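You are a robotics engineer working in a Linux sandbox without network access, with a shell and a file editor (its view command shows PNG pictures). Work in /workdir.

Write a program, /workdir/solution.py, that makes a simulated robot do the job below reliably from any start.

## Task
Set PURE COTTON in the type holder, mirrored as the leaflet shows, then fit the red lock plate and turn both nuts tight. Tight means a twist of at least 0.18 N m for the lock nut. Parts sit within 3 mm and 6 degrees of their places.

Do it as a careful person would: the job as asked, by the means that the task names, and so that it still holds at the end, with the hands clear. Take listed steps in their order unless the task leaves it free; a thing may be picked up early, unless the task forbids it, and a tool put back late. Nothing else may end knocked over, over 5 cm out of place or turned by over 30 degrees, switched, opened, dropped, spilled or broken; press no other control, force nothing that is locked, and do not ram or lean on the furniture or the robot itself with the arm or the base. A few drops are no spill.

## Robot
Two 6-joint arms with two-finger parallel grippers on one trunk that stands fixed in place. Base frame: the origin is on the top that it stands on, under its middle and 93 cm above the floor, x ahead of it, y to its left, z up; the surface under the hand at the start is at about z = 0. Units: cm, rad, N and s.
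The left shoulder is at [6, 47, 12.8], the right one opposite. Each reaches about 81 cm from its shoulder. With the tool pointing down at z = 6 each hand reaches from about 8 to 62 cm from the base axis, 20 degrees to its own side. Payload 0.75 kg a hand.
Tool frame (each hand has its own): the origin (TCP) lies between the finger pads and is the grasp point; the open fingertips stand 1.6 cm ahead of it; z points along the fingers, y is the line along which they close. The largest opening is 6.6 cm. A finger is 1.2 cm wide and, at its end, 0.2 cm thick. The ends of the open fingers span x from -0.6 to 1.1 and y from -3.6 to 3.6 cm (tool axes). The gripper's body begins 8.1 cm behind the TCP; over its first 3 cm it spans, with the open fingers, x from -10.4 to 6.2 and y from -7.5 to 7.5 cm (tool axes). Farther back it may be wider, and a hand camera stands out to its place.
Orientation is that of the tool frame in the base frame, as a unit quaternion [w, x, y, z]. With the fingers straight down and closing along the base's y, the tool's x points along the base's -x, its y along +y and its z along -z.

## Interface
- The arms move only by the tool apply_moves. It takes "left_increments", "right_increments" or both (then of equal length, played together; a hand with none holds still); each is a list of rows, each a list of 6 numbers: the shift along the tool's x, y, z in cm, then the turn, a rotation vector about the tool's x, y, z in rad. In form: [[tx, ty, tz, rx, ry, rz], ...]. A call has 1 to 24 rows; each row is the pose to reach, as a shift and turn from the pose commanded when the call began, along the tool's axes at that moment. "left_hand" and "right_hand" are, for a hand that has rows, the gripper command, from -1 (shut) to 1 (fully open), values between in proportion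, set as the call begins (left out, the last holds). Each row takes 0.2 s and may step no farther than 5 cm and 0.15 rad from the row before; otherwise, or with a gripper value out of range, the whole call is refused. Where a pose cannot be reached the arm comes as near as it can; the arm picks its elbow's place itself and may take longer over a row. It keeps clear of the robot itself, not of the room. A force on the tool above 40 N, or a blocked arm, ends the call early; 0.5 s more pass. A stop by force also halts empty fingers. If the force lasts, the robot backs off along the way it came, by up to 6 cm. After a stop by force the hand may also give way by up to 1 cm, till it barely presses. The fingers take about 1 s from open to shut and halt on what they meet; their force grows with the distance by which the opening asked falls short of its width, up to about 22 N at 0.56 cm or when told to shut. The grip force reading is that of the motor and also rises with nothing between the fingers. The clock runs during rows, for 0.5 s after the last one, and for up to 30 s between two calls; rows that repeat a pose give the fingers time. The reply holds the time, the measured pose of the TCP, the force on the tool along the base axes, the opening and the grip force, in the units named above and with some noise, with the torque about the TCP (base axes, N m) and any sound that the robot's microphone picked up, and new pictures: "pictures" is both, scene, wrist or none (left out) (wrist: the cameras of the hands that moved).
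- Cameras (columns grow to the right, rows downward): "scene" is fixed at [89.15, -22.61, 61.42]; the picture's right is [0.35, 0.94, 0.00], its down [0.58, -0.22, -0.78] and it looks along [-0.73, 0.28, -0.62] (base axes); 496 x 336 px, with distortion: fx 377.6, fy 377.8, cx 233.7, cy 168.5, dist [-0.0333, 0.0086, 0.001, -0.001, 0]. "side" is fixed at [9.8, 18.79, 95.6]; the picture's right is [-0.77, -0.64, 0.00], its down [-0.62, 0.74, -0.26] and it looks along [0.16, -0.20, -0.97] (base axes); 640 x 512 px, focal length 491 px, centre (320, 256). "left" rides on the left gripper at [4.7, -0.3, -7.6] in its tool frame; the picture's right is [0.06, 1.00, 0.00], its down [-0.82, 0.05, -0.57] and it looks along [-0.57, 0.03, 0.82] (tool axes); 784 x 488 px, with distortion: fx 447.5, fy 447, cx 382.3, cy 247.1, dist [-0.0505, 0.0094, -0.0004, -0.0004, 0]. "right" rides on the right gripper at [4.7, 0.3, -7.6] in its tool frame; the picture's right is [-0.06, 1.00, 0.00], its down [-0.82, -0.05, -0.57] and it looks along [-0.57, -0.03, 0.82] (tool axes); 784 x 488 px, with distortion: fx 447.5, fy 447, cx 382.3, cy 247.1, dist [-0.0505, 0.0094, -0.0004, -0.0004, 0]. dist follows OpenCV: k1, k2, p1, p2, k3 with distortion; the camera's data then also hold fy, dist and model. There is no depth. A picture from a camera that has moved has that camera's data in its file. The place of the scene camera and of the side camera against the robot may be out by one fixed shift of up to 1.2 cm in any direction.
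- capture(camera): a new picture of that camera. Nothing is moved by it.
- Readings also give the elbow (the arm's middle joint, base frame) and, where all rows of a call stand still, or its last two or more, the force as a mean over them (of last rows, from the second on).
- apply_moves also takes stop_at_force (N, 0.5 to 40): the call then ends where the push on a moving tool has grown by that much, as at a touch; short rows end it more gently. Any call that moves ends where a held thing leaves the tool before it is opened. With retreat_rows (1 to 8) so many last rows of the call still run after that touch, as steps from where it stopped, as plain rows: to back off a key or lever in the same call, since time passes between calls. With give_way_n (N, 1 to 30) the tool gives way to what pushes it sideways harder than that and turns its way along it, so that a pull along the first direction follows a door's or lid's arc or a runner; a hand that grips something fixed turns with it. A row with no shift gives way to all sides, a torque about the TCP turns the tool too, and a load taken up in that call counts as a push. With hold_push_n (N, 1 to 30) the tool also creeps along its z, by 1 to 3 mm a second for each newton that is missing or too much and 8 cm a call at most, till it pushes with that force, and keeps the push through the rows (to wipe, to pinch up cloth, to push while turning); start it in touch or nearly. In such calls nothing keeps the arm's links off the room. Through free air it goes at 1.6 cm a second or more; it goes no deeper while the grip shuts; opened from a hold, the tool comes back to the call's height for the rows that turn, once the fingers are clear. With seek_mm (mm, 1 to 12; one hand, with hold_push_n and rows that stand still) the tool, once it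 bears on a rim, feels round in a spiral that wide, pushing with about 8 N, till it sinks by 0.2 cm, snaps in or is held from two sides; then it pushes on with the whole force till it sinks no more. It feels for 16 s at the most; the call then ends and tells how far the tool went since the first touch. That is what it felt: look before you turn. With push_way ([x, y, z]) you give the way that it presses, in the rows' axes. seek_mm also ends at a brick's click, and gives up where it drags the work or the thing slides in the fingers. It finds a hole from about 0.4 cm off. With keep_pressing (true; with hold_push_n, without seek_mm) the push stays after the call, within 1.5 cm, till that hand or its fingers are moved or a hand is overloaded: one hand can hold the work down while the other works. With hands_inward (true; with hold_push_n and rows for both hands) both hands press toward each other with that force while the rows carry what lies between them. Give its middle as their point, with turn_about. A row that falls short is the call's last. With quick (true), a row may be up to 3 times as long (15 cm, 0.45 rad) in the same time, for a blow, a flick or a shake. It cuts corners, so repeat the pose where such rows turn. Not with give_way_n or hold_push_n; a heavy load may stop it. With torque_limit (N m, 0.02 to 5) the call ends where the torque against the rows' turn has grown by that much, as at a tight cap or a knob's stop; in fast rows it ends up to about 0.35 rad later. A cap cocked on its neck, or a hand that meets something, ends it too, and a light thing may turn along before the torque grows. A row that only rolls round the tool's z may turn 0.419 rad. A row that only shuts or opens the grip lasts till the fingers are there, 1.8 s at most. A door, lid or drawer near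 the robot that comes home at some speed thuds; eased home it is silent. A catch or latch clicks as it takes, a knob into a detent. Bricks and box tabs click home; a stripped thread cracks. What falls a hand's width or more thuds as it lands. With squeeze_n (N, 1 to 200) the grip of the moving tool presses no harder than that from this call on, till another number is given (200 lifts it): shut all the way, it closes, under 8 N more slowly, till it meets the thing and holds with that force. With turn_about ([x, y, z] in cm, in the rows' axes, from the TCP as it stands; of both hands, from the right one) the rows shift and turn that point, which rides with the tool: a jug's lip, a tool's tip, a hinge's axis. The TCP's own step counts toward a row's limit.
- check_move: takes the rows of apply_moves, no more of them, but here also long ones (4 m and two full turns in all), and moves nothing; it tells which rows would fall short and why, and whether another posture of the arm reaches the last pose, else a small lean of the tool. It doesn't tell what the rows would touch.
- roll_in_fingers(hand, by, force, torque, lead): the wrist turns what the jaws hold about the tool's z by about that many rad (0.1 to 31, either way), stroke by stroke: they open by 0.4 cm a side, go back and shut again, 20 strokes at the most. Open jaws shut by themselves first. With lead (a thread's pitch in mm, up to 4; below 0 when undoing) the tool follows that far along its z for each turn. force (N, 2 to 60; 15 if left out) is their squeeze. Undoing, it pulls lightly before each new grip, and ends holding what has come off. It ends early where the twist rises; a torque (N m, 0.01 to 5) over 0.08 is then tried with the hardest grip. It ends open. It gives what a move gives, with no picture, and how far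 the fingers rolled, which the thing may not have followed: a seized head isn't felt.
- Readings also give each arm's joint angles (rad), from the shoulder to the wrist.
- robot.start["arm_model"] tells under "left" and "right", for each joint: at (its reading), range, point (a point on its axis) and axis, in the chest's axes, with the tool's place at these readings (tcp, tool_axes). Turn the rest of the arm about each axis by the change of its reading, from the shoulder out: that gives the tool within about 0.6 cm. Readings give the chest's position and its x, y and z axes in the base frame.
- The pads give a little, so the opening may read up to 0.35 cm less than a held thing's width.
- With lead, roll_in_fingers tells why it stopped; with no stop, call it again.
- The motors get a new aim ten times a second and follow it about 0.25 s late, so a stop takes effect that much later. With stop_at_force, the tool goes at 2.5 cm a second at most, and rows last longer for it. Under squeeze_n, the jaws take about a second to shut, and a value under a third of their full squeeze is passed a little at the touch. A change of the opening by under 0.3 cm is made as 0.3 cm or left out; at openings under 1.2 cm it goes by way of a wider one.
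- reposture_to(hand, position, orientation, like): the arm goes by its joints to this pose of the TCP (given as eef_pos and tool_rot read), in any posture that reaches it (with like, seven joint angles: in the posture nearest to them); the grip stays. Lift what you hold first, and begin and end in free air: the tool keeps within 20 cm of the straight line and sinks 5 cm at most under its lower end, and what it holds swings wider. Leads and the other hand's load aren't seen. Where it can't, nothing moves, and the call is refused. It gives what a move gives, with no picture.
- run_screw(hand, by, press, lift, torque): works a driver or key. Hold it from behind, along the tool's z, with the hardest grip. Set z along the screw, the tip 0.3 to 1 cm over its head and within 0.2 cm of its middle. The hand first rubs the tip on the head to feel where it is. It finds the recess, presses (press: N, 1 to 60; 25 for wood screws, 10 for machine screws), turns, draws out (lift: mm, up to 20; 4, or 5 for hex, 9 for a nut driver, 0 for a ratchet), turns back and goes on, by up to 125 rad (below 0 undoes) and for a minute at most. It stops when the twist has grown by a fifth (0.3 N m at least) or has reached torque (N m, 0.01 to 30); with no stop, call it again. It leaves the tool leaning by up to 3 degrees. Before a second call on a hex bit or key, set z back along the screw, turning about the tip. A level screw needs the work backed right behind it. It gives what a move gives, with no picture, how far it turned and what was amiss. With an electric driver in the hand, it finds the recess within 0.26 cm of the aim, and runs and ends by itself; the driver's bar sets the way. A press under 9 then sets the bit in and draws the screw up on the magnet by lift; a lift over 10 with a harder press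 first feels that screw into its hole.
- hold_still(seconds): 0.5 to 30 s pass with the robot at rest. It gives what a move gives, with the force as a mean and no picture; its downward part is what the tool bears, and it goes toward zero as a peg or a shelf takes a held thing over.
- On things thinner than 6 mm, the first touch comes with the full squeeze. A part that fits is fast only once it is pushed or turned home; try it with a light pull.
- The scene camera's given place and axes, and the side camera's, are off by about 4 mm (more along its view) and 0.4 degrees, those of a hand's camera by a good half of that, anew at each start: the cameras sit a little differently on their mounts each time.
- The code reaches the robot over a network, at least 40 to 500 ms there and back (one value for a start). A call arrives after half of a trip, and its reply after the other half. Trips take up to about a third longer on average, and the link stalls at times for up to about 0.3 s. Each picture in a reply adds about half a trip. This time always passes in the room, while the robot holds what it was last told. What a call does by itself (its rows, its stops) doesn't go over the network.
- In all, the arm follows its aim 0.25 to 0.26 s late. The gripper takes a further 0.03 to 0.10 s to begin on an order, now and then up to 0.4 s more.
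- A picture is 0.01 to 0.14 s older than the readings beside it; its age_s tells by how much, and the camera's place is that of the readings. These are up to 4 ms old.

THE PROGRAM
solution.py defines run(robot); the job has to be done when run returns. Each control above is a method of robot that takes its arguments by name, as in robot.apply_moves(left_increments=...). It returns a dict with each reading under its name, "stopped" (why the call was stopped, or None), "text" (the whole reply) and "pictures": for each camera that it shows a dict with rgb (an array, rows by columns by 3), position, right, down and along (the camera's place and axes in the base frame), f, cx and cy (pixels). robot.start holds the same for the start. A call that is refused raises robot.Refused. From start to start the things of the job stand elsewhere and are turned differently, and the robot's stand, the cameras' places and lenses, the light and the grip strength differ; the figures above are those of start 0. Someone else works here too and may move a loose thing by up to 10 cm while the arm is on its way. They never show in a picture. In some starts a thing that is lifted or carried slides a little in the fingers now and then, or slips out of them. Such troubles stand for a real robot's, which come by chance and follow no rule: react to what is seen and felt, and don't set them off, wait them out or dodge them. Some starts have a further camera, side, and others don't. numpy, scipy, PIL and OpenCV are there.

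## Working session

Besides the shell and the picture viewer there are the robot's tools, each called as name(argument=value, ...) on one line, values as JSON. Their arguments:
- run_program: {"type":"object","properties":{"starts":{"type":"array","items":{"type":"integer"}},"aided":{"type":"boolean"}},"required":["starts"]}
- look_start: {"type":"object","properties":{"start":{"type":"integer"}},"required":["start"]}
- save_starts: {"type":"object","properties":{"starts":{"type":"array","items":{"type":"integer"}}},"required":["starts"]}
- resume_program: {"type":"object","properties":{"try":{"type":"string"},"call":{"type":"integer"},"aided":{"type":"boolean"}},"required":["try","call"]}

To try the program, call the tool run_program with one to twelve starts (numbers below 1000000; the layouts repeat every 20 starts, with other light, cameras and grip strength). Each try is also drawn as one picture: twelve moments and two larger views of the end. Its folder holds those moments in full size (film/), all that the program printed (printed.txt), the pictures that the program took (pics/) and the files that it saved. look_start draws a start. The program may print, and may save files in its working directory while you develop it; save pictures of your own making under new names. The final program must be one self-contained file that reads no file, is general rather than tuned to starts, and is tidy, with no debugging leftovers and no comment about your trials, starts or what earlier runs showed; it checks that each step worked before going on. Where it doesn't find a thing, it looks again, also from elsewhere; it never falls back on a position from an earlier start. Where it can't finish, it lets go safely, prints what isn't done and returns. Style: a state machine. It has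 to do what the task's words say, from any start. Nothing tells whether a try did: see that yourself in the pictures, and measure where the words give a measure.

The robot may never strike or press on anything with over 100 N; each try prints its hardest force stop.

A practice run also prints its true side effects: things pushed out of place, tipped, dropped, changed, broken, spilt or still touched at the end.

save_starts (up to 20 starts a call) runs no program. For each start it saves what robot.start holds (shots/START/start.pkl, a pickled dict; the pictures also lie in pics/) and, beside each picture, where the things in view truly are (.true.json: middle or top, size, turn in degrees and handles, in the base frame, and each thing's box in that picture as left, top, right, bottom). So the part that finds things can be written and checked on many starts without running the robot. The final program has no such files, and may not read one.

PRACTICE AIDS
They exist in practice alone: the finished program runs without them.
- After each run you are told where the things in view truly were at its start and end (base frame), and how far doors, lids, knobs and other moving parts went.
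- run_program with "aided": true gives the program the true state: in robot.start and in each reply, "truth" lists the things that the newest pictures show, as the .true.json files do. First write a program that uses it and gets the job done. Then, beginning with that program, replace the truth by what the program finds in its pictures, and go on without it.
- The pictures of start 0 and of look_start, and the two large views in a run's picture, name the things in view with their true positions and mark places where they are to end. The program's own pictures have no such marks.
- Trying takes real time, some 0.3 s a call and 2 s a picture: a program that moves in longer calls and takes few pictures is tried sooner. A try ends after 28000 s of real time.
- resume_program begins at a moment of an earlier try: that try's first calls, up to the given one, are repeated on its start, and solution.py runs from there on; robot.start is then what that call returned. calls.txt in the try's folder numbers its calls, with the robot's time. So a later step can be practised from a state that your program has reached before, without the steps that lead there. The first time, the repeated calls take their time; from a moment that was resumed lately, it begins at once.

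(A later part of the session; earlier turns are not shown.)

run_program(starts=[141,122,125,130,132,133,135,136,137,138,139,143], aided=true)

```text
start 141: the program ran to its end; ended at 1043 s after 579 calls; force stops 0; side effects: none; picture: runs/025_start141/film.png
truly, at the start (base frame, cm): type holder middle [34.0, 0.6, 2.7], turned -90.0 degrees; diamond type middle [46.0, 18.9, 2.3], turned -52.0 degrees; letter e type middle [43.3, -9.3, 2.3], turned -107.0 degrees; letter r type middle [18.5, 4.8, 0.9], turned -109.0 degrees; letter u type middle [49.9, -18.8, 2.3], turned -112.0 degrees; letter p type middle [23.4, 1.7, 2.3], turned 53.0 degrees; diamond type middle [44.0, 13.6, 2.3], turned 40.0 degrees; letter n type middle [51.5, 9.1, 2.3], turned 13.0 degrees; letter o type middle [49.5, -8.1, 2.3], turned -76.0 degrees; letter t type middle [53.6, -2.9, 2.3], turned 85.0 degrees; letter t type middle [35.7, 14.5, 2.3], turned 171.0 degrees; letter o type middle [23.4, -16.4, 2.3], turned 175.0 degrees; letter c type middle [23.3, 13.4, 2.3], turned -159.0 degrees; lock plate middle [44.5, 1.7, 1.6], turned 90.0 degrees; lock nut middle [34.3, -20.7, 1.8], turned 2.0 degrees; lock nut middle [23.8, -6.4, 1.8], turned -126.0 degrees
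truly, at the end (base frame, cm): type holder middle [33.8, 0.8, 2.7], turned -91.0 degrees; diamond type middle [36.0, -1.5, 3.3], turned 89.0 degrees; letter e type middle [36.2, 5.8, 3.3], turned -91.0 degrees; letter r type middle [36.1, 4.1, 3.3], turned -91.0 degrees; letter u type middle [36.1, 2.2, 3.3], turned -91.0 degrees; letter p type middle [36.0, 0.4, 3.3], turned -91.0 degrees; diamond type middle [36.2, 7.7, 3.3], turned 89.0 degrees; letter n type middle [31.7, 7.8, 3.3], turned 89.0 degrees; letter o type middle [31.6, 5.8, 3.3], turned -91.0 degrees; letter t type middle [31.6, 2.3, 3.3], turned -91.0 degrees; letter t type middle [31.6, 4.0, 3.3], turned -91.0 degrees; letter o type middle [31.5, 0.4, 3.3], turned 89.0 degrees; letter c type middle [31.5, -1.6, 3.3], turned -91.0 degrees; lock plate middle [33.7, -5.3, 2.5], turned -91.0 degrees; lock nut middle [30.9, -6.3, 3.6], turned 19.0 degrees; lock nut middle [36.5, -6.4, 3.6], turned -170.0 degrees
[1043] The type is set, the plate is fitted and both nuts are tight.

start 122: the program ran to its end; ended at 1167 s after 514 calls; force stops 0; side effects: none; picture: runs/025_start122/film.png
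truly, at the start (base frame, cm): type holder middle [21.8, 0.4, 2.7], turned 98.0 degrees; diamond type middle [38.2, -7.9, 2.3], turned -51.0 degrees; letter e type middle [31.1, -14.8, 2.3], turned 51.0 degrees; letter r type middle [41.2, -2.2, 2.3], turned 49.0 degrees; letter u type middle [24.7, -13.8, 2.3], turned -61.0 degrees; letter p type middle [49.2, -3.9, 2.3], turned 126.0 degrees; diamond type middle [48.5, -17.4, 2.3], turned -128.0 degrees; letter n type middle [45.5, 0.2, 2.3], turned 80.0 degrees; letter o type middle [46.9, 15.2, 2.3], turned 38.0 degrees; letter t type middle [52.1, -9.2, 2.3], turned 162.0 degrees; letter t type middle [34.1, -7.8, 2.3], turned -54.0 degrees; letter o type middle [22.0, -18.1, 2.3], turned 58.0 degrees; letter c type middle [30.7, 18.2, 2.3], turned -70.0 degrees; lock plate middle [36.1, 6.5, 1.6], turned -94.0 degrees; lock nut middle [39.8, 19.2, 1.8], turned 119.0 degrees; lock nut middle [49.4, 21.2, 1.8], turned 128.0 degrees
truly, at the end (base frame, cm): type holder middle [21.8, -0.4, 2.7], turned 97.0 degrees; diamond type middle [20.4, -7.5, 3.3], turned -83.0 degrees; letter e type middle [20.2, -5.7, 3.3], turned 97.0 degrees; letter r type middle [19.9, -4.0, 3.3], turned 97.0 degrees; letter u type middle [19.7, -2.1, 3.3], turned 98.0 degrees; letter p type middle [19.5, -0.3, 3.3], turned 98.0 degrees; diamond type middle [19.2, 1.6, 3.3], turned -82.0 degrees; letter n type middle [24.9, -7.0, 3.3], turned 98.0 degrees; letter o type middle [24.7, -5.0, 3.3], turned -82.0 degrees; letter t type middle [24.2, -1.5, 3.3], turned 98.0 degrees; letter t type middle [24.4, -3.2, 3.3], turned 98.0 degrees; letter o type middle [23.9, 0.3, 3.3], turned 98.0 degrees; letter c type middle [23.7,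 2.3, 3.3], turned 97.0 degrees; lock plate middle [20.9, 5.7, 2.5], turned 97.0 degrees; lock nut middle [23.6, 7.1, 3.6], turned 119.0 degrees; lock nut middle [18.1, 6.4, 3.6], turned 125.0 degrees
[1166] The type is set, the plate is fitted and both nuts are tight.

start 125: the program ran to its end; ended at 1134 s after 560 calls; force stops 0; side effects: none; picture: runs/025_start125/film.png
truly, at the start (base frame, cm): type holder middle [29.0, -4.4, 2.7], turned -90.0 degrees; diamond type middle [42.3, 17.7, 2.3], turned -155.0 degrees; letter e type middle [48.5, -11.3, 2.3], turned 129.0 degrees; letter r type middle [31.7, 9.6, 2.3], turned -21.0 degrees; letter u type middle [25.8, -21.8, 2.3], turned -22.0 degrees; letter p type middle [47.7, 10.0, 2.3], turned 25.0 degrees; diamond type middle [38.3, -13.4, 2.3], turned 162.0 degrees; letter n type middle [16.5, -24.9, 2.3], turned -161.0 degrees; letter o type middle [13.9, 5.6, 1.0], turned 149.0 degrees; letter t type middle [18.1, -15.6, 2.3], turned -175.0 degrees; letter t type middle [18.4, 0.0, 2.3], turned -38.0 degrees; letter o type middle [22.8, 13.7, 2.3], turned -78.0 degrees; letter c type middle [41.1, 11.4, 2.3], turned 107.0 degrees; lock plate middle [40.1, 1.4, 1.6], turned -95.0 degrees; lock nut middle [32.4, 14.1, 1.8], turned 43.0 degrees; lock nut middle [47.3, -2.7, 1.8], turned 178.0 degrees
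truly, at the end (base frame, cm): type holder middle [29.1, -3.8, 2.7], turned -92.0 degrees; diamond type middle [31.2, -6.1, 3.3], turned -91.0 degrees; letter e type middle [31.5, 1.2, 3.3], turned -92.0 degrees; letter r type middle [31.4, -0.5, 3.3], turned -92.0 degrees; letter u type middle [31.4, -2.4, 3.3], turned -92.0 degrees; letter p type middle [31.3, -4.2, 3.3], turned -92.0 degrees; diamond type middle [31.5, 3.0, 3.3], turned 88.0 degrees; letter n type middle [27.0, 3.2, 3.3], turned -92.0 degrees; letter o type middle [26.8, -4.2, 3.3], turned 88.0 degrees; letter t type middle [26.8, -2.3, 3.3], turned -92.0 degrees; letter t type middle [26.9, -0.6, 3.3], turned -92.0 degrees; letter o type middle [27.0, 1.2, 3.3], turned -92.0 degrees; letter c type middle [26.7, -6.1, 3.3], turned -92.0 degrees; lock plate middle [28.8, -9.9, 2.5], turned -91.0 degrees; lock nut middle [31.7, -11.1, 3.6], turned -8.0 degrees; lock nut middle [26.1, -10.9, 3.6], turned 139.0 degrees
[1134] The type is set, the plate is fitted and both nuts are tight.

start 130: the program ran to its end; ended at 1008 s after 539 calls; force stops 0; side effects: none; picture: runs/025_start130/film.png
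truly, at the start (base frame, cm): type holder middle [29.0, -4.4, 2.7], turned -90.0 degrees; diamond type middle [17.1, 7.4, 2.3], turned -93.0 degrees; letter e type middle [28.8, -17.6, 2.3], turned 25.0 degrees; letter r type middle [41.5, 9.6, 2.3], turned 143.0 degrees; letter u type middle [39.5, -19.7, 2.3], turned -151.0 degrees; letter p type middle [28.1, 12.8, 2.3], turned -45.0 degrees; diamond type middle [21.5, -2.8, 2.3], turned -68.0 degrees; letter n type middle [45.5, -24.5, 2.3], turned 121.0 degrees; letter o type middle [46.8, 11.2, 2.3], turned -179.0 degrees; letter t type middle [44.6, -9.6, 2.3], turned 114.0 degrees; letter t type middle [18.5, 14.2, 2.3], turned -102.0 degrees; letter o type middle [38.1, -5.4, 2.3], turned 2.0 degrees; letter c type middle [33.5, 12.0, 2.3], turned 122.0 degrees; lock plate middle [45.7, -1.8, 1.6], turned 18.0 degrees; lock nut middle [21.5, -25.7, 1.8], turned 33.0 degrees; lock nut middle [47.5, -13.9, 1.8], turned -153.0 degrees
truly, at the end (base frame, cm): type holder middle [28.6, -4.2, 2.7], turned -93.0 degrees; diamond type middle [31.1, 2.6, 3.3], turned -93.0 degrees; letter e type middle [31.1, 0.7, 3.3], turned -93.0 degrees; letter r type middle [31.0, -0.9, 3.3], turned -93.0 degrees; letter u type middle [30.9, -2.8, 3.3], turned -93.0 degrees; letter p type middle [30.9, -4.6, 3.3], turned -93.0 degrees; diamond type middle [30.8, -6.6, 3.3], turned -92.0 degrees; letter n type middle [26.7, 2.9, 3.3], turned 88.0 degrees; letter o type middle [26.4, -4.5, 3.3], turned 88.0 degrees; letter t type middle [26.5, -1.0, 3.3], turned -92.0 degrees; letter t type middle [26.4, -2.6, 3.3], turned -92.0 degrees; letter o type middle [26.6, 0.9, 3.3], turned 88.0 degrees; letter c type middle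 [26.3, -6.5, 3.3], turned -92.0 degrees; lock plate middle [28.3, -10.3, 2.5], turned -92.0 degrees; lock nut middle [25.5, -11.2, 3.6], turned -12.0 degrees; lock nut middle [31.1, -11.5, 3.6], turned 161.0 degrees
[619] set_part: the lock plate does not go in
[1008] The type is set, the plate is fitted and both nuts are tight.

start 132: the program ran to its end; ended at 1017 s after 560 calls; force stops 0; side effects: none; picture: runs/025_start132/film.png
truly, at the start (base frame, cm): type holder middle [34.0, 0.6, 2.7], turned -90.0 degrees; diamond type middle [43.1, 5.9, 2.3], turned -91.0 degrees; letter e type middle [30.6, -11.1, 2.3], turned 119.0 degrees; letter r type middle [25.6, 17.6, 2.3], turned 31.0 degrees; letter u type middle [23.4, -15.6, 2.3], turned -11.0 degrees; letter p type middle [39.7, -14.1, 2.3], turned -88.0 degrees; diamond type middle [24.1, -7.1, 2.3], turned -52.0 degrees; letter n type middle [53.1, -5.5, 2.3], turned 122.0 degrees; letter o type middle [18.6, 13.2, 1.0], turned 142.0 degrees; letter t type middle [44.0, -18.6, 2.3], turned 145.0 degrees; letter t type middle [26.8, 8.9, 2.3], turned -90.0 degrees; letter o type middle [45.1, -11.5, 2.3], turned -178.0 degrees; letter c type middle [25.6, -1.9, 2.3], turned 93.0 degrees; lock plate middle [46.9, 17.7, 1.6], turned -138.0 degrees; lock nut middle [29.8, 22.3, 1.8], turned 124.0 degrees; lock nut middle [22.6, 2.0, 1.8], turned 80.0 degrees
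truly, at the end (base frame, cm): type holder middle [33.9, 0.8, 2.7], turned -91.0 degrees; diamond type middle [36.3, 7.6, 3.3], turned -91.0 degrees; letter e type middle [36.3, 5.8, 3.3], turned -91.0 degrees; letter r type middle [36.2, 4.1, 3.3], turned -91.0 degrees; letter u type middle [36.2, 2.2, 3.3], turned -91.0 degrees; letter p type middle [36.2, 0.4, 3.3], turned -91.0 degrees; diamond type middle [36.1, -1.5, 3.3], turned -92.0 degrees; letter n type middle [31.9, 7.8, 3.3], turned 89.0 degrees; letter o type middle [31.7, 0.5, 3.3], turned 89.0 degrees; letter t type middle [31.8, 4.0, 3.3], turned -91.0 degrees; letter t type middle [31.7, 2.3, 3.3], turned -91.0 degrees; letter o type middle [31.8, 5.9, 3.3], turned 89.0 degrees; letter c type middle [31.6, -1.5, 3.3], turned -92.0 degrees; lock plate middle [33.7, -5.3, 2.5], turned -91.0 degrees; lock nut middle [36.6, -6.4, 3.6], turned 116.0 degrees; lock nut middle [31.0, -6.3, 3.6], turned 40.0 degrees
[622] set_part: the lock plate does not go in
[1017] The type is set, the plate is fitted and both nuts are tight.

start 133: the program ran to its end; ended at 1320 s after 624 calls; force stops 0; side effects: none; picture: runs/025_start133/film.png
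truly, at the start (base frame, cm): type holder middle [25.7, -2.6, 2.7], turned -32.0 degrees; diamond type middle [17.9, 11.5, 2.3], turned 39.0 degrees; letter e type middle [22.3, -15.6, 2.3], turned 88.0 degrees; letter r type middle [20.5, -22.5, 2.3], turned -12.0 degrees; letter u type middle [31.9, -15.6, 2.3], turned 150.0 degrees; letter p type middle [43.4, -3.7, 2.3], turned -55.0 degrees; diamond type middle [31.5, -29.9, 1.1], turned 13.0 degrees; letter n type middle [48.6, -10.4, 2.3], turned -151.0 degrees; letter o type middle [48.3, 11.1, 2.3], turned -2.0 degrees; letter t type middle [19.6, -26.5, 2.3], turned 159.0 degrees; letter t type middle [27.0, 18.1, 2.3], turned -154.0 degrees; letter o type middle [43.9, -24.9, 2.3], turned -114.0 degrees; letter c type middle [37.2, 10.5, 2.3], turned 103.0 degrees; lock plate middle [42.0, 2.5, 1.6], turned -90.0 degrees; lock nut middle [45.6, -20.0, 1.8], turned 175.0 degrees; lock nut middle [41.6, 11.9, 1.8], turned 146.0 degrees
truly, at the end (base frame, cm): type holder middle [25.5, -2.4, 2.7], turned -33.0 degrees; diamond type middle [21.0, 3.2, 3.3], turned -33.0 degrees; letter e type middle [22.5, 2.2, 3.3], turned -33.0 degrees; letter r type middle [24.0, 1.3, 3.3], turned -33.0 degrees; letter u type middle [25.5, 0.3, 3.3], turned -33.0 degrees; letter p type middle [27.1, -0.7, 3.3], turned -33.0 degrees; diamond type middle [28.7, -1.8, 3.3], turned 147.0 degrees; letter n type middle [18.5, -0.5, 3.3], turned 147.0 degrees; letter o type middle [24.7, -4.5, 3.3], turned -33.0 degrees; letter t type middle [21.7, -2.6, 3.3], turned -33.0 degrees; letter t type middle [23.1, -3.5, 3.3], turned -33.0 degrees; letter o type middle [20.1, -1.6, 3.3], turned -33.0 degrees; letter c type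 middle [26.3, -5.6, 3.3], turned -33.0 degrees; lock plate middle [30.7, -5.7, 2.5], turned -32.0 degrees; lock nut middle [30.1, -8.6, 3.6], turned 164.0 degrees; lock nut middle [33.1, -3.9, 3.6], turned -103.0 degrees
[1263] run_nut_down: the fingers do not come round the nut
[1319] The type is set, the plate is fitted and both nuts are tight.

start 135: the program ran to its end; ended at 1297 s after 648 calls; force stops 0; side effects: none; picture: runs/025_start135/film.png
truly, at the start (base frame, cm): type holder middle [27.6, -5.3, 2.7], turned -88.0 degrees; diamond type middle [42.7, 14.9, 2.3], turned -149.0 degrees; letter e type middle [16.6, -23.9, 2.3], turned 36.0 degrees; letter r type middle [27.9, 16.1, 2.3], turned -169.0 degrees; letter u type middle [44.0, 8.0, 2.3], turned 149.0 degrees; letter p type middle [28.0, -20.5, 2.3], turned 44.0 degrees; diamond type middle [43.9, -4.2, 2.3], turned 70.0 degrees; letter n type middle [35.8, -24.1, 2.3], turned 69.0 degrees; letter o type middle [22.8, 17.3, 2.3], turned 143.0 degrees; letter t type middle [46.5, -9.9, 2.3], turned 55.0 degrees; letter t type middle [16.3, 13.5, 2.3], turned 178.0 degrees; letter o type middle [16.2, 7.6, 2.3], turned -135.0 degrees; letter c type middle [13.8, -11.7, 0.9], turned -19.0 degrees; lock plate middle [42.0, 2.5, 1.6], turned -90.0 degrees; lock nut middle [35.1, -8.2, 1.8], turned 89.0 degrees; lock nut middle [37.9, -12.8, 1.8], turned -59.0 degrees
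truly, at the end (base frame, cm): type holder middle [27.5, -4.2, 2.7], turned -90.0 degrees; diamond type middle [29.8, -6.5, 3.3], turned 90.0 degrees; letter e type middle [29.7, 0.8, 3.3], turned -90.0 degrees; letter r type middle [29.7, -0.9, 3.3], turned -90.0 degrees; letter u type middle [29.7, -2.8, 3.3], turned -90.0 degrees; letter p type middle [29.8, -4.6, 3.3], turned -90.0 degrees; diamond type middle [29.7, 2.6, 3.3], turned 90.0 degrees; letter n type middle [25.2, 2.7, 3.3], turned 90.0 degrees; letter o type middle [25.2, -4.7, 3.3], turned 90.0 degrees; letter t type middle [25.2, -2.8, 3.3], turned -90.0 degrees; letter t type middle [25.2, -1.1, 3.3], turned -90.0 degrees; letter o type middle [25.2, 0.7, 3.3], turned -90.0 degrees; letter c type middle [25.2, -6.7, 3.3], turned -90.0 degrees; lock plate middle [27.5, -10.4, 2.5], turned -90.0 degrees; lock nut middle [24.7, -11.4, 3.6], turned 107.0 degrees; lock nut middle [30.3, -11.4, 3.6], turned -73.0 degrees
[304] pick: the T slipped out of the right hand
[1028] pick: the lock nut slipped out of the right hand
[1296] The type is set, the plate is fitted and both nuts are tight.

start 136: the program ran to its end; ended at 1184 s after 624 calls; force stops 0; side effects: none; picture: runs/025_start136/film.png
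truly, at the start (base frame, cm): type holder middle [34.0, 0.6, 2.7], turned -90.0 degrees; diamond type middle [22.2, 1.1, 2.3], turned 92.0 degrees; letter e type middle [22.0, 7.1, 2.3], turned -176.0 degrees; letter r type middle [43.0, -2.7, 2.3], turned -131.0 degrees; letter u type middle [45.9, -21.3, 2.3], turned -104.0 degrees; letter p type middle [26.3, 10.5, 2.3], turned 154.0 degrees; diamond type middle [26.1, -12.3, 2.3], turned 87.0 degrees; letter n type middle [18.9, -16.6, 1.0], turned 111.0 degrees; letter o type middle [36.5, 16.6, 2.3], turned -63.0 degrees; letter t type middle [41.7, -10.1, 2.3], turned -133.0 degrees; letter t type middle [52.2, 18.5, 2.3], turned 29.0 degrees; letter o type middle [28.8, -21.5, 2.3], turned 164.0 degrees; letter c type middle [47.5, 12.6, 2.3], turned -176.0 degrees; lock plate middle [47.0, 7.5, 1.6], turned -90.0 degrees; lock nut middle [28.1, 19.6, 1.8], turned 141.0 degrees; lock nut middle [52.1, -5.2, 1.8], turned 171.0 degrees
truly, at the end (base frame, cm): type holder middle [33.8, 0.9, 2.7], turned -92.0 degrees; diamond type middle [36.2, 7.7, 3.3], turned 88.0 degrees; letter e type middle [36.2, 5.9, 3.3], turned -92.0 degrees; letter r type middle [36.2, 4.2, 3.3], turned -92.0 degrees; letter u type middle [36.0, 2.3, 3.3], turned -92.0 degrees; letter p type middle [36.0, 0.5, 3.3], turned -92.0 degrees; diamond type middle [35.9, -1.4, 3.3], turned 88.0 degrees; letter n type middle [31.8, 7.9, 3.3], turned -92.0 degrees; letter o type middle [31.5, 0.6, 3.3], turned -92.0 degrees; letter t type middle [31.6, 4.1, 3.3], turned -92.0 degrees; letter t type middle [31.5, 2.4, 3.3], turned -92.0 degrees; letter o type middle [31.7, 6.0, 3.3], turned 88.0 degrees; letter c type middle [31.4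, -1.4, 3.3], turned -92.0 degrees; lock plate middle [33.5, -5.2, 2.5], turned -92.0 degrees; lock nut middle [30.7, -6.2, 3.6], turned 147.0 degrees; lock nut middle [36.3, -6.4, 3.6], turned 126.0 degrees
[108] pick: the diamond slipped out of the left hand
[721] pick: the lock nut slipped out of the left hand
[1184] The type is set, the plate is fitted and both nuts are tight.

start 137: the program ran to its end; ended at 1368 s after 678 calls; force stops 0; side effects: none; picture: runs/025_start137/film.png
truly, at the start (base frame, cm): type holder middle [23.5, -1.5, 2.7], turned -99.0 degrees; diamond type middle [42.1, -2.0, 2.3], turned -27.0 degrees; letter e type middle [33.5, -3.6, 2.3], turned 52.0 degrees; letter r type middle [41.3, 18.7, 2.3], turned -167.0 degrees; letter u type middle [33.0, -25.1, 1.1], turned -9.0 degrees; letter p type middle [25.9, 26.0, 0.9], turned -106.0 degrees; diamond type middle [46.3, -21.2, 2.3], turned -114.0 degrees; letter n type middle [51.5, -15.3, 2.3], turned 123.0 degrees; letter o type middle [49.7, 16.8, 2.3], turned 85.0 degrees; letter t type middle [39.1, -25.2, 0.8], turned 2.0 degrees; letter t type middle [32.4, 13.9, 2.3], turned -161.0 degrees; letter o type middle [39.7, 2.0, 2.3], turned 78.0 degrees; letter c type middle [39.8, 9.8, 2.3], turned 139.0 degrees; lock plate middle [47.0, 7.5, 1.6], turned -90.0 degrees; lock nut middle [53.7, -4.6, 1.8], turned 13.0 degrees; lock nut middle [45.6, -16.6, 1.8], turned -75.0 degrees
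truly, at the end (base frame, cm): type holder middle [23.4, -0.8, 2.7], turned -100.0 degrees; diamond type middle [26.8, 5.5, 3.3], turned -100.0 degrees; letter e type middle [26.5, 3.7, 3.3], turned -100.0 degrees; letter r type middle [26.2, 2.0, 3.3], turned -100.0 degrees; letter u type middle [25.9, 0.2, 3.3], turned -100.0 degrees; letter p type middle [25.6, -1.6, 3.3], turned -100.0 degrees; diamond type middle [25.3, -3.5, 3.3], turned -100.0 degrees; letter n type middle [22.4, 6.4, 3.3], turned -100.0 degrees; letter o type middle [21.2, -0.9, 3.3], turned 80.0 degrees; letter t type middle [21.5, 1.0, 3.3], turned -100.0 degrees; letter t type middle [21.7, 2.6, 3.3], turned -100.0 degrees; letter o type middle [22.1, 4.4, 3.3], turned 80.0 degrees; letter c type middle [20.8, -2.8, 3.3], turned -100.0 degrees; lock plate middle [22.4, -6.9, 2.5], turned -100.0 degrees; lock nut middle [19.4, -7.4, 3.6], turned -22.0 degrees; lock nut middle [25.0, -8.4, 3.6], turned -50.0 degrees
[854] set_part: the lock plate does not go in
[879] set_part: the lock plate does not go in
[910] set_part: the lock plate does not go in
[1368] The type is set, the plate is fitted and both nuts are tight.

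start 138: the program ran to its end; ended at 1088 s after 593 calls; force stops 0; side effects: none; picture: runs/025_start138/film.png
truly, at the start (base frame, cm): type holder middle [35.9, -2.3, 2.7], turned 85.0 degrees; diamond type middle [39.8, 10.5, 2.3], turned 116.0 degrees; letter e type middle [37.5, -21.3, 2.3], turned 170.0 degrees; letter r type middle [18.6, 18.6, 0.9], turned 23.0 degrees; letter u type middle [44.7, -18.1, 2.3], turned 157.0 degrees; letter p type middle [18.6, -0.7, 0.9], turned 114.0 degrees; diamond type middle [22.4, -15.4, 2.3], turned -46.0 degrees; letter n type middle [23.7, 4.8, 2.3], turned -125.0 degrees; letter o type middle [44.0, -10.2, 2.3], turned -127.0 degrees; letter t type middle [51.7, 0.4, 2.3], turned 70.0 degrees; letter t type middle [30.0, 14.7, 2.3], turned 168.0 degrees; letter o type middle [48.5, -15.1, 2.3], turned -15.0 degrees; letter c type middle [43.8, 19.0, 2.3], turned 19.0 degrees; lock plate middle [50.5, 6.3, 1.6], turned -88.0 degrees; lock nut middle [23.7, 15.3, 1.8], turned -97.0 degrees; lock nut middle [53.1, 15.1, 1.8], turned 94.0 degrees
truly, at the end (base frame, cm): type holder middle [36.3, -2.8, 2.7], turned 83.0 degrees; diamond type middle [33.2, -9.4, 3.3], turned 83.0 degrees; letter e type middle [33.4, -7.5, 3.3], turned 83.0 degrees; letter r type middle [33.6, -5.8, 3.3], turned 83.0 degrees; letter u type middle [33.8, -4.0, 3.3], turned 83.0 degrees; letter p type middle [34.1, -2.2, 3.3], turned 83.0 degrees; diamond type middle [34.3, -0.3, 3.3], turned -97.0 degrees; letter n type middle [37.7, -10.0, 3.3], turned -97.0 degrees; letter o type middle [38.6, -2.7, 3.3], turned -97.0 degrees; letter t type middle [38.1, -6.2, 3.3], turned 83.0 degrees; letter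 t type middle [38.3, -4.5, 3.3], turned 83.0 degrees; letter o type middle [37.9, -8.0, 3.3], turned 83.0 degrees; letter c type middle [38.8, -0.7, 3.3], turned 84.0 degrees; lock plate middle [36.9, 3.3, 2.5], turned 83.0 degrees; lock nut middle [34.3, 4.6, 3.6], turned -142.0 degrees; lock nut middle [39.9, 4.0, 3.6], turned 20.0 degrees
[1088] The type is set, the plate is fitted and both nuts are tight.

start 139: the program ran to its end; ended at 1050 s after 591 calls; force stops 0; side effects: none; picture: runs/025_start139/film.png
truly, at the start (base frame, cm): type holder middle [29.0, -4.4, 2.7], turned -90.0 degrees; diamond type middle [47.8, 3.0, 2.3], turned 31.0 degrees; letter e type middle [42.2, -21.5, 2.3], turned -94.0 degrees; letter r type middle [24.2, -19.8, 2.3], turned 17.0 degrees; letter u type middle [19.6, -9.3, 2.3], turned -67.0 degrees; letter p type middle [20.3, 8.2, 2.3], turned 3.0 degrees; diamond type middle [47.8, -19.3, 2.3], turned -26.0 degrees; letter n type middle [45.3, -2.0, 2.3], turned -44.0 degrees; letter o type middle [13.3, 3.8, 1.1], turned 109.0 degrees; letter t type middle [36.3, -22.7, 2.3], turned 89.0 degrees; letter t type middle [16.5, 15.3, 2.3], turned 76.0 degrees; letter o type middle [19.5, -15.6, 2.3], turned 123.0 degrees; letter c type middle [19.5, 3.3, 2.3], turned 51.0 degrees; lock plate middle [43.0, 14.9, 1.6], turned -98.0 degrees; lock nut middle [44.5, -6.0, 1.8], turned -179.0 degrees; lock nut middle [41.1, -0.7, 1.8], turned -166.0 degrees
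truly, at the end (base frame, cm): type holder middle [29.0, -4.2, 2.7], turned -90.0 degrees; diamond type middle [31.2, -6.5, 3.3], turned 90.0 degrees; letter e type middle [31.2, 0.8, 3.3], turned -90.0 degrees; letter r type middle [31.3, -0.9, 3.3], turned -90.0 degrees; letter u type middle [31.2, -2.8, 3.3], turned -90.0 degrees; letter p type middle [31.3, -4.6, 3.3], turned -90.0 degrees; diamond type middle [31.3, 2.6, 3.3], turned 90.0 degrees; letter n type middle [26.7, 2.7, 3.3], turned -90.0 degrees; letter o type middle [26.7, -4.7, 3.3], turned 90.0 degrees; letter t type middle [26.8, -2.8, 3.3], turned -90.0 degrees; letter t type middle [26.7, -1.1, 3.3], turned -90.0 degrees; letter o type middle [26.7, 0.8, 3.3], turned 90.0 degrees; letter c type middle [26.7, -6.7, 3.3], turned -90.0 degrees; lock plate middle [43.0, 14.9, 1.6], turned -98.0 degrees; lock nut middle [44.5, -6.0, 1.8], turned -179.0 degrees; lock nut middle [41.1, -0.7, 1.8], turned -166.0 degrees
[1050] Not done: the lock plate is not in its place; the lock nut is not in its place; the lock nut is not in its place.

start 143: the program ran to its end; ended at 1199 s after 601 calls; force stops 0; side effects: none; picture: runs/025_start143/film.png
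truly, at the start (base frame, cm): type holder middle [32.8, 5.9, 2.7], turned -176.0 degrees; diamond type middle [42.1, -8.1, 2.3], turned -175.0 degrees; letter e type middle [37.8, -2.1, 2.3], turned 109.0 degrees; letter r type middle [46.7, 1.0, 2.3], turned -140.0 degrees; letter u type middle [50.7, -15.7, 2.3], turned 120.0 degrees; letter p type middle [35.5, -13.7, 2.3], turned -105.0 degrees; diamond type middle [43.9, -18.7, 2.3], turned -26.0 degrees; letter n type middle [28.8, -22.3, 2.3], turned -68.0 degrees; letter o type middle [22.9, 17.5, 2.3], turned 115.0 degrees; letter t type middle [18.5, -20.8, 0.8], turned -177.0 degrees; letter t type middle [18.4, 24.3, 1.1], turned -111.0 degrees; letter o type middle [51.3, 4.1, 2.3], turned -103.0 degrees; letter c type middle [30.8, -10.8, 2.3], turned 162.0 degrees; lock plate middle [50.4, 11.6, 1.6], turned -99.0 degrees; lock nut middle [48.0, -9.7, 1.8], turned 46.0 degrees; lock nut middle [20.1, 6.6, 1.1], turned -137.0 degrees
truly, at the end (base frame, cm): type holder middle [33.0, 6.2, 2.7], turned -178.0 degrees; diamond type middle [30.8, 3.9, 3.3], turned -178.0 degrees; letter e type middle [38.1, 4.2, 3.3], turned -178.0 degrees; letter r type middle [36.4, 4.1, 3.3], turned -178.0 degrees; letter u type middle [34.5, 4.0, 3.3], turned -178.0 degrees; letter p type middle [32.7, 3.9, 3.3], turned -178.0 degrees; diamond type middle [39.9, 4.3, 3.3], turned 2.0 degrees; letter n type middle [39.8, 8.8, 3.3], turned 2.0 degrees; letter o type middle [37.9, 8.6, 3.3], turned -178.0 degrees; letter t type middle [34.3, 8.5, 3.3], turned -177.0 degrees; letter t type middle [36.0, 8.6, 3.3], turned -177.0 degrees; letter o type middle [32.5, 8.4, 3.3], turned -177.0 degrees; letter c type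 middle [30.5, 8.4, 3.3], turned -177.0 degrees; lock plate middle [26.9, 5.9, 2.5], turned -178.0 degrees; lock nut middle [25.9, 3.1, 3.6], turned 81.0 degrees; lock nut middle [25.7, 8.7, 3.6], turned -108.0 degrees
[229] pick: the type was not gripped
[1198] The type is set, the plate is fitted and both nuts are tight.
```

```bash
cd /workdir; ls; wc -l src/*; cat runs/025_start139/log.txt | tail -60
```

```text
__pycache__
backups
build.sh
dev
pics
runs
shots
solution.py
src
start0
view
   107 src/a_geom.py
   180 src/b_shapes.py
   233 src/c_vision.py
   319 src/d_find.py
   315 src/e_arm.py
   183 src/f_bench.py
   129 src/g_plan.py
   179 src/h_skills.py
   467 src/i_job.py
  2112 total
   look #189 right t=964
   look #190 right t=966
   look #191 right t=969
   look #192 right t=971
   look #193 right t=982
   mat [32.5 -4.5] 0.0 parts 8
      lock plate@[42.85 14.82  1.72]y-98t0
      lock nut@[44.53 -5.94  1.79]y-0t0
      lock nut@[41.09 -0.6   1.78]y-0t0
      ?type@[ 23.24 -33.64   1.07]y0t0
      ?type@[ 22.28 -31.48   1.07]y0t0
      ?type@[ 46.26 -32.97   1.08]y0t0
      ?type@[ 43.25 -32.98   1.07]y0t0
      ?type@[ 48.75 -32.98   1.07]y0t0
begin_survey t=982 cpu=80 right
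check_holder t=982 cpu=80 right
   look #194 right t=986
      holder 0.85 off [-0.03  0.03  0.13  0.87  0.6  -0.1 ] at [28.86 -4.27] -90.2 true [29.0, -4.2] -90.0
      place diamond 0.94 n72 off [ 0.03  0.03 -0.   -0.    0.01 -0.07]
      place E 0.86 n92 off [ 0.01  0.01  0.    0.01  0.   -0.09]
      place R 0.83 n102 off [ 0.01  0.03 -0.    0.    0.   -0.04]
      place U 0.79 n110 off [-0.01  0.04 -0.    0.   -0.    0.11]
      place N 0.89 n104 off [ 0.03 -0.01  0.    0.01  0.01 -0.13]
      place O 0.84 n119 off [ 0.05 -0.02  0.    0.02  0.01  0.18]
      place T 0.84 n79 off [ 0.03 -0.02  0.    0.02  0.01  0.09]
      place T 0.81 n87 off [ 0.02  0.01 -0.   -0.    0.01  0.28]
   look #195 right t=989
      holder 0.87 off [ 0.01  0.04  0.01  0.95  0.47 -0.22] at [28.89 -4.28] -90.4 true [29.0, -4.2] -90.0
      place P 0.90 n87 off [-0.01  0.04 -0.   -0.01 -0.01  0.04]
      place diamond 0.91 n72 off [ 0.    0.02 -0.    0.01  0.    0.07]
      place O 0.85 n122 off [ 0.07 -0.02  0.    0.01  0.02 -0.59]
      place C 0.92 n118 off [ 0.23 -0.    0.03  0.07 -0.77  0.21]
survey t=989 cpu=82 right
   look #196 right t=993
   look #197 right t=995
   look #198 right t=998
   look #199 right t=1001
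   look #200 right t=1004
   look #201 right t=1007
   look #202 right t=1011
   look #203 right t=1013
   look #204 right t=1017
   look #205 right t=1020
survey t=1025 cpu=84 left
   look #206 left t=1030
   look #207 left t=1033
   look #208 left t=1038
   look #209 left t=1041
   mat [32.5 -4.5] 0.0 parts 8
      ?type@[ 24.42 -34.81   1.07]y0t0
      ?type@[ 42.09 -33.26   1.07]y0t0
      ?type@[ 45.45 -33.25   1.07]y0t0
      ?type@[ 23.69 -32.94   1.07]y0t0
      lock nut@[41.12 -0.81  1.79]y0t0
      lock plate@[42.7  14.77  1.76]y-98t0
      ?type@[ 49.47 -33.07   1.07]y0t0
      lock nut@[44.54 -5.93  1.78]y-0t0
begin_survey t=1041 cpu=86 left
finish t=1041 cpu=86 left
Not done: the lock plate is not in its place; the lock nut is not in its place; the lock nut is not in its place.
```

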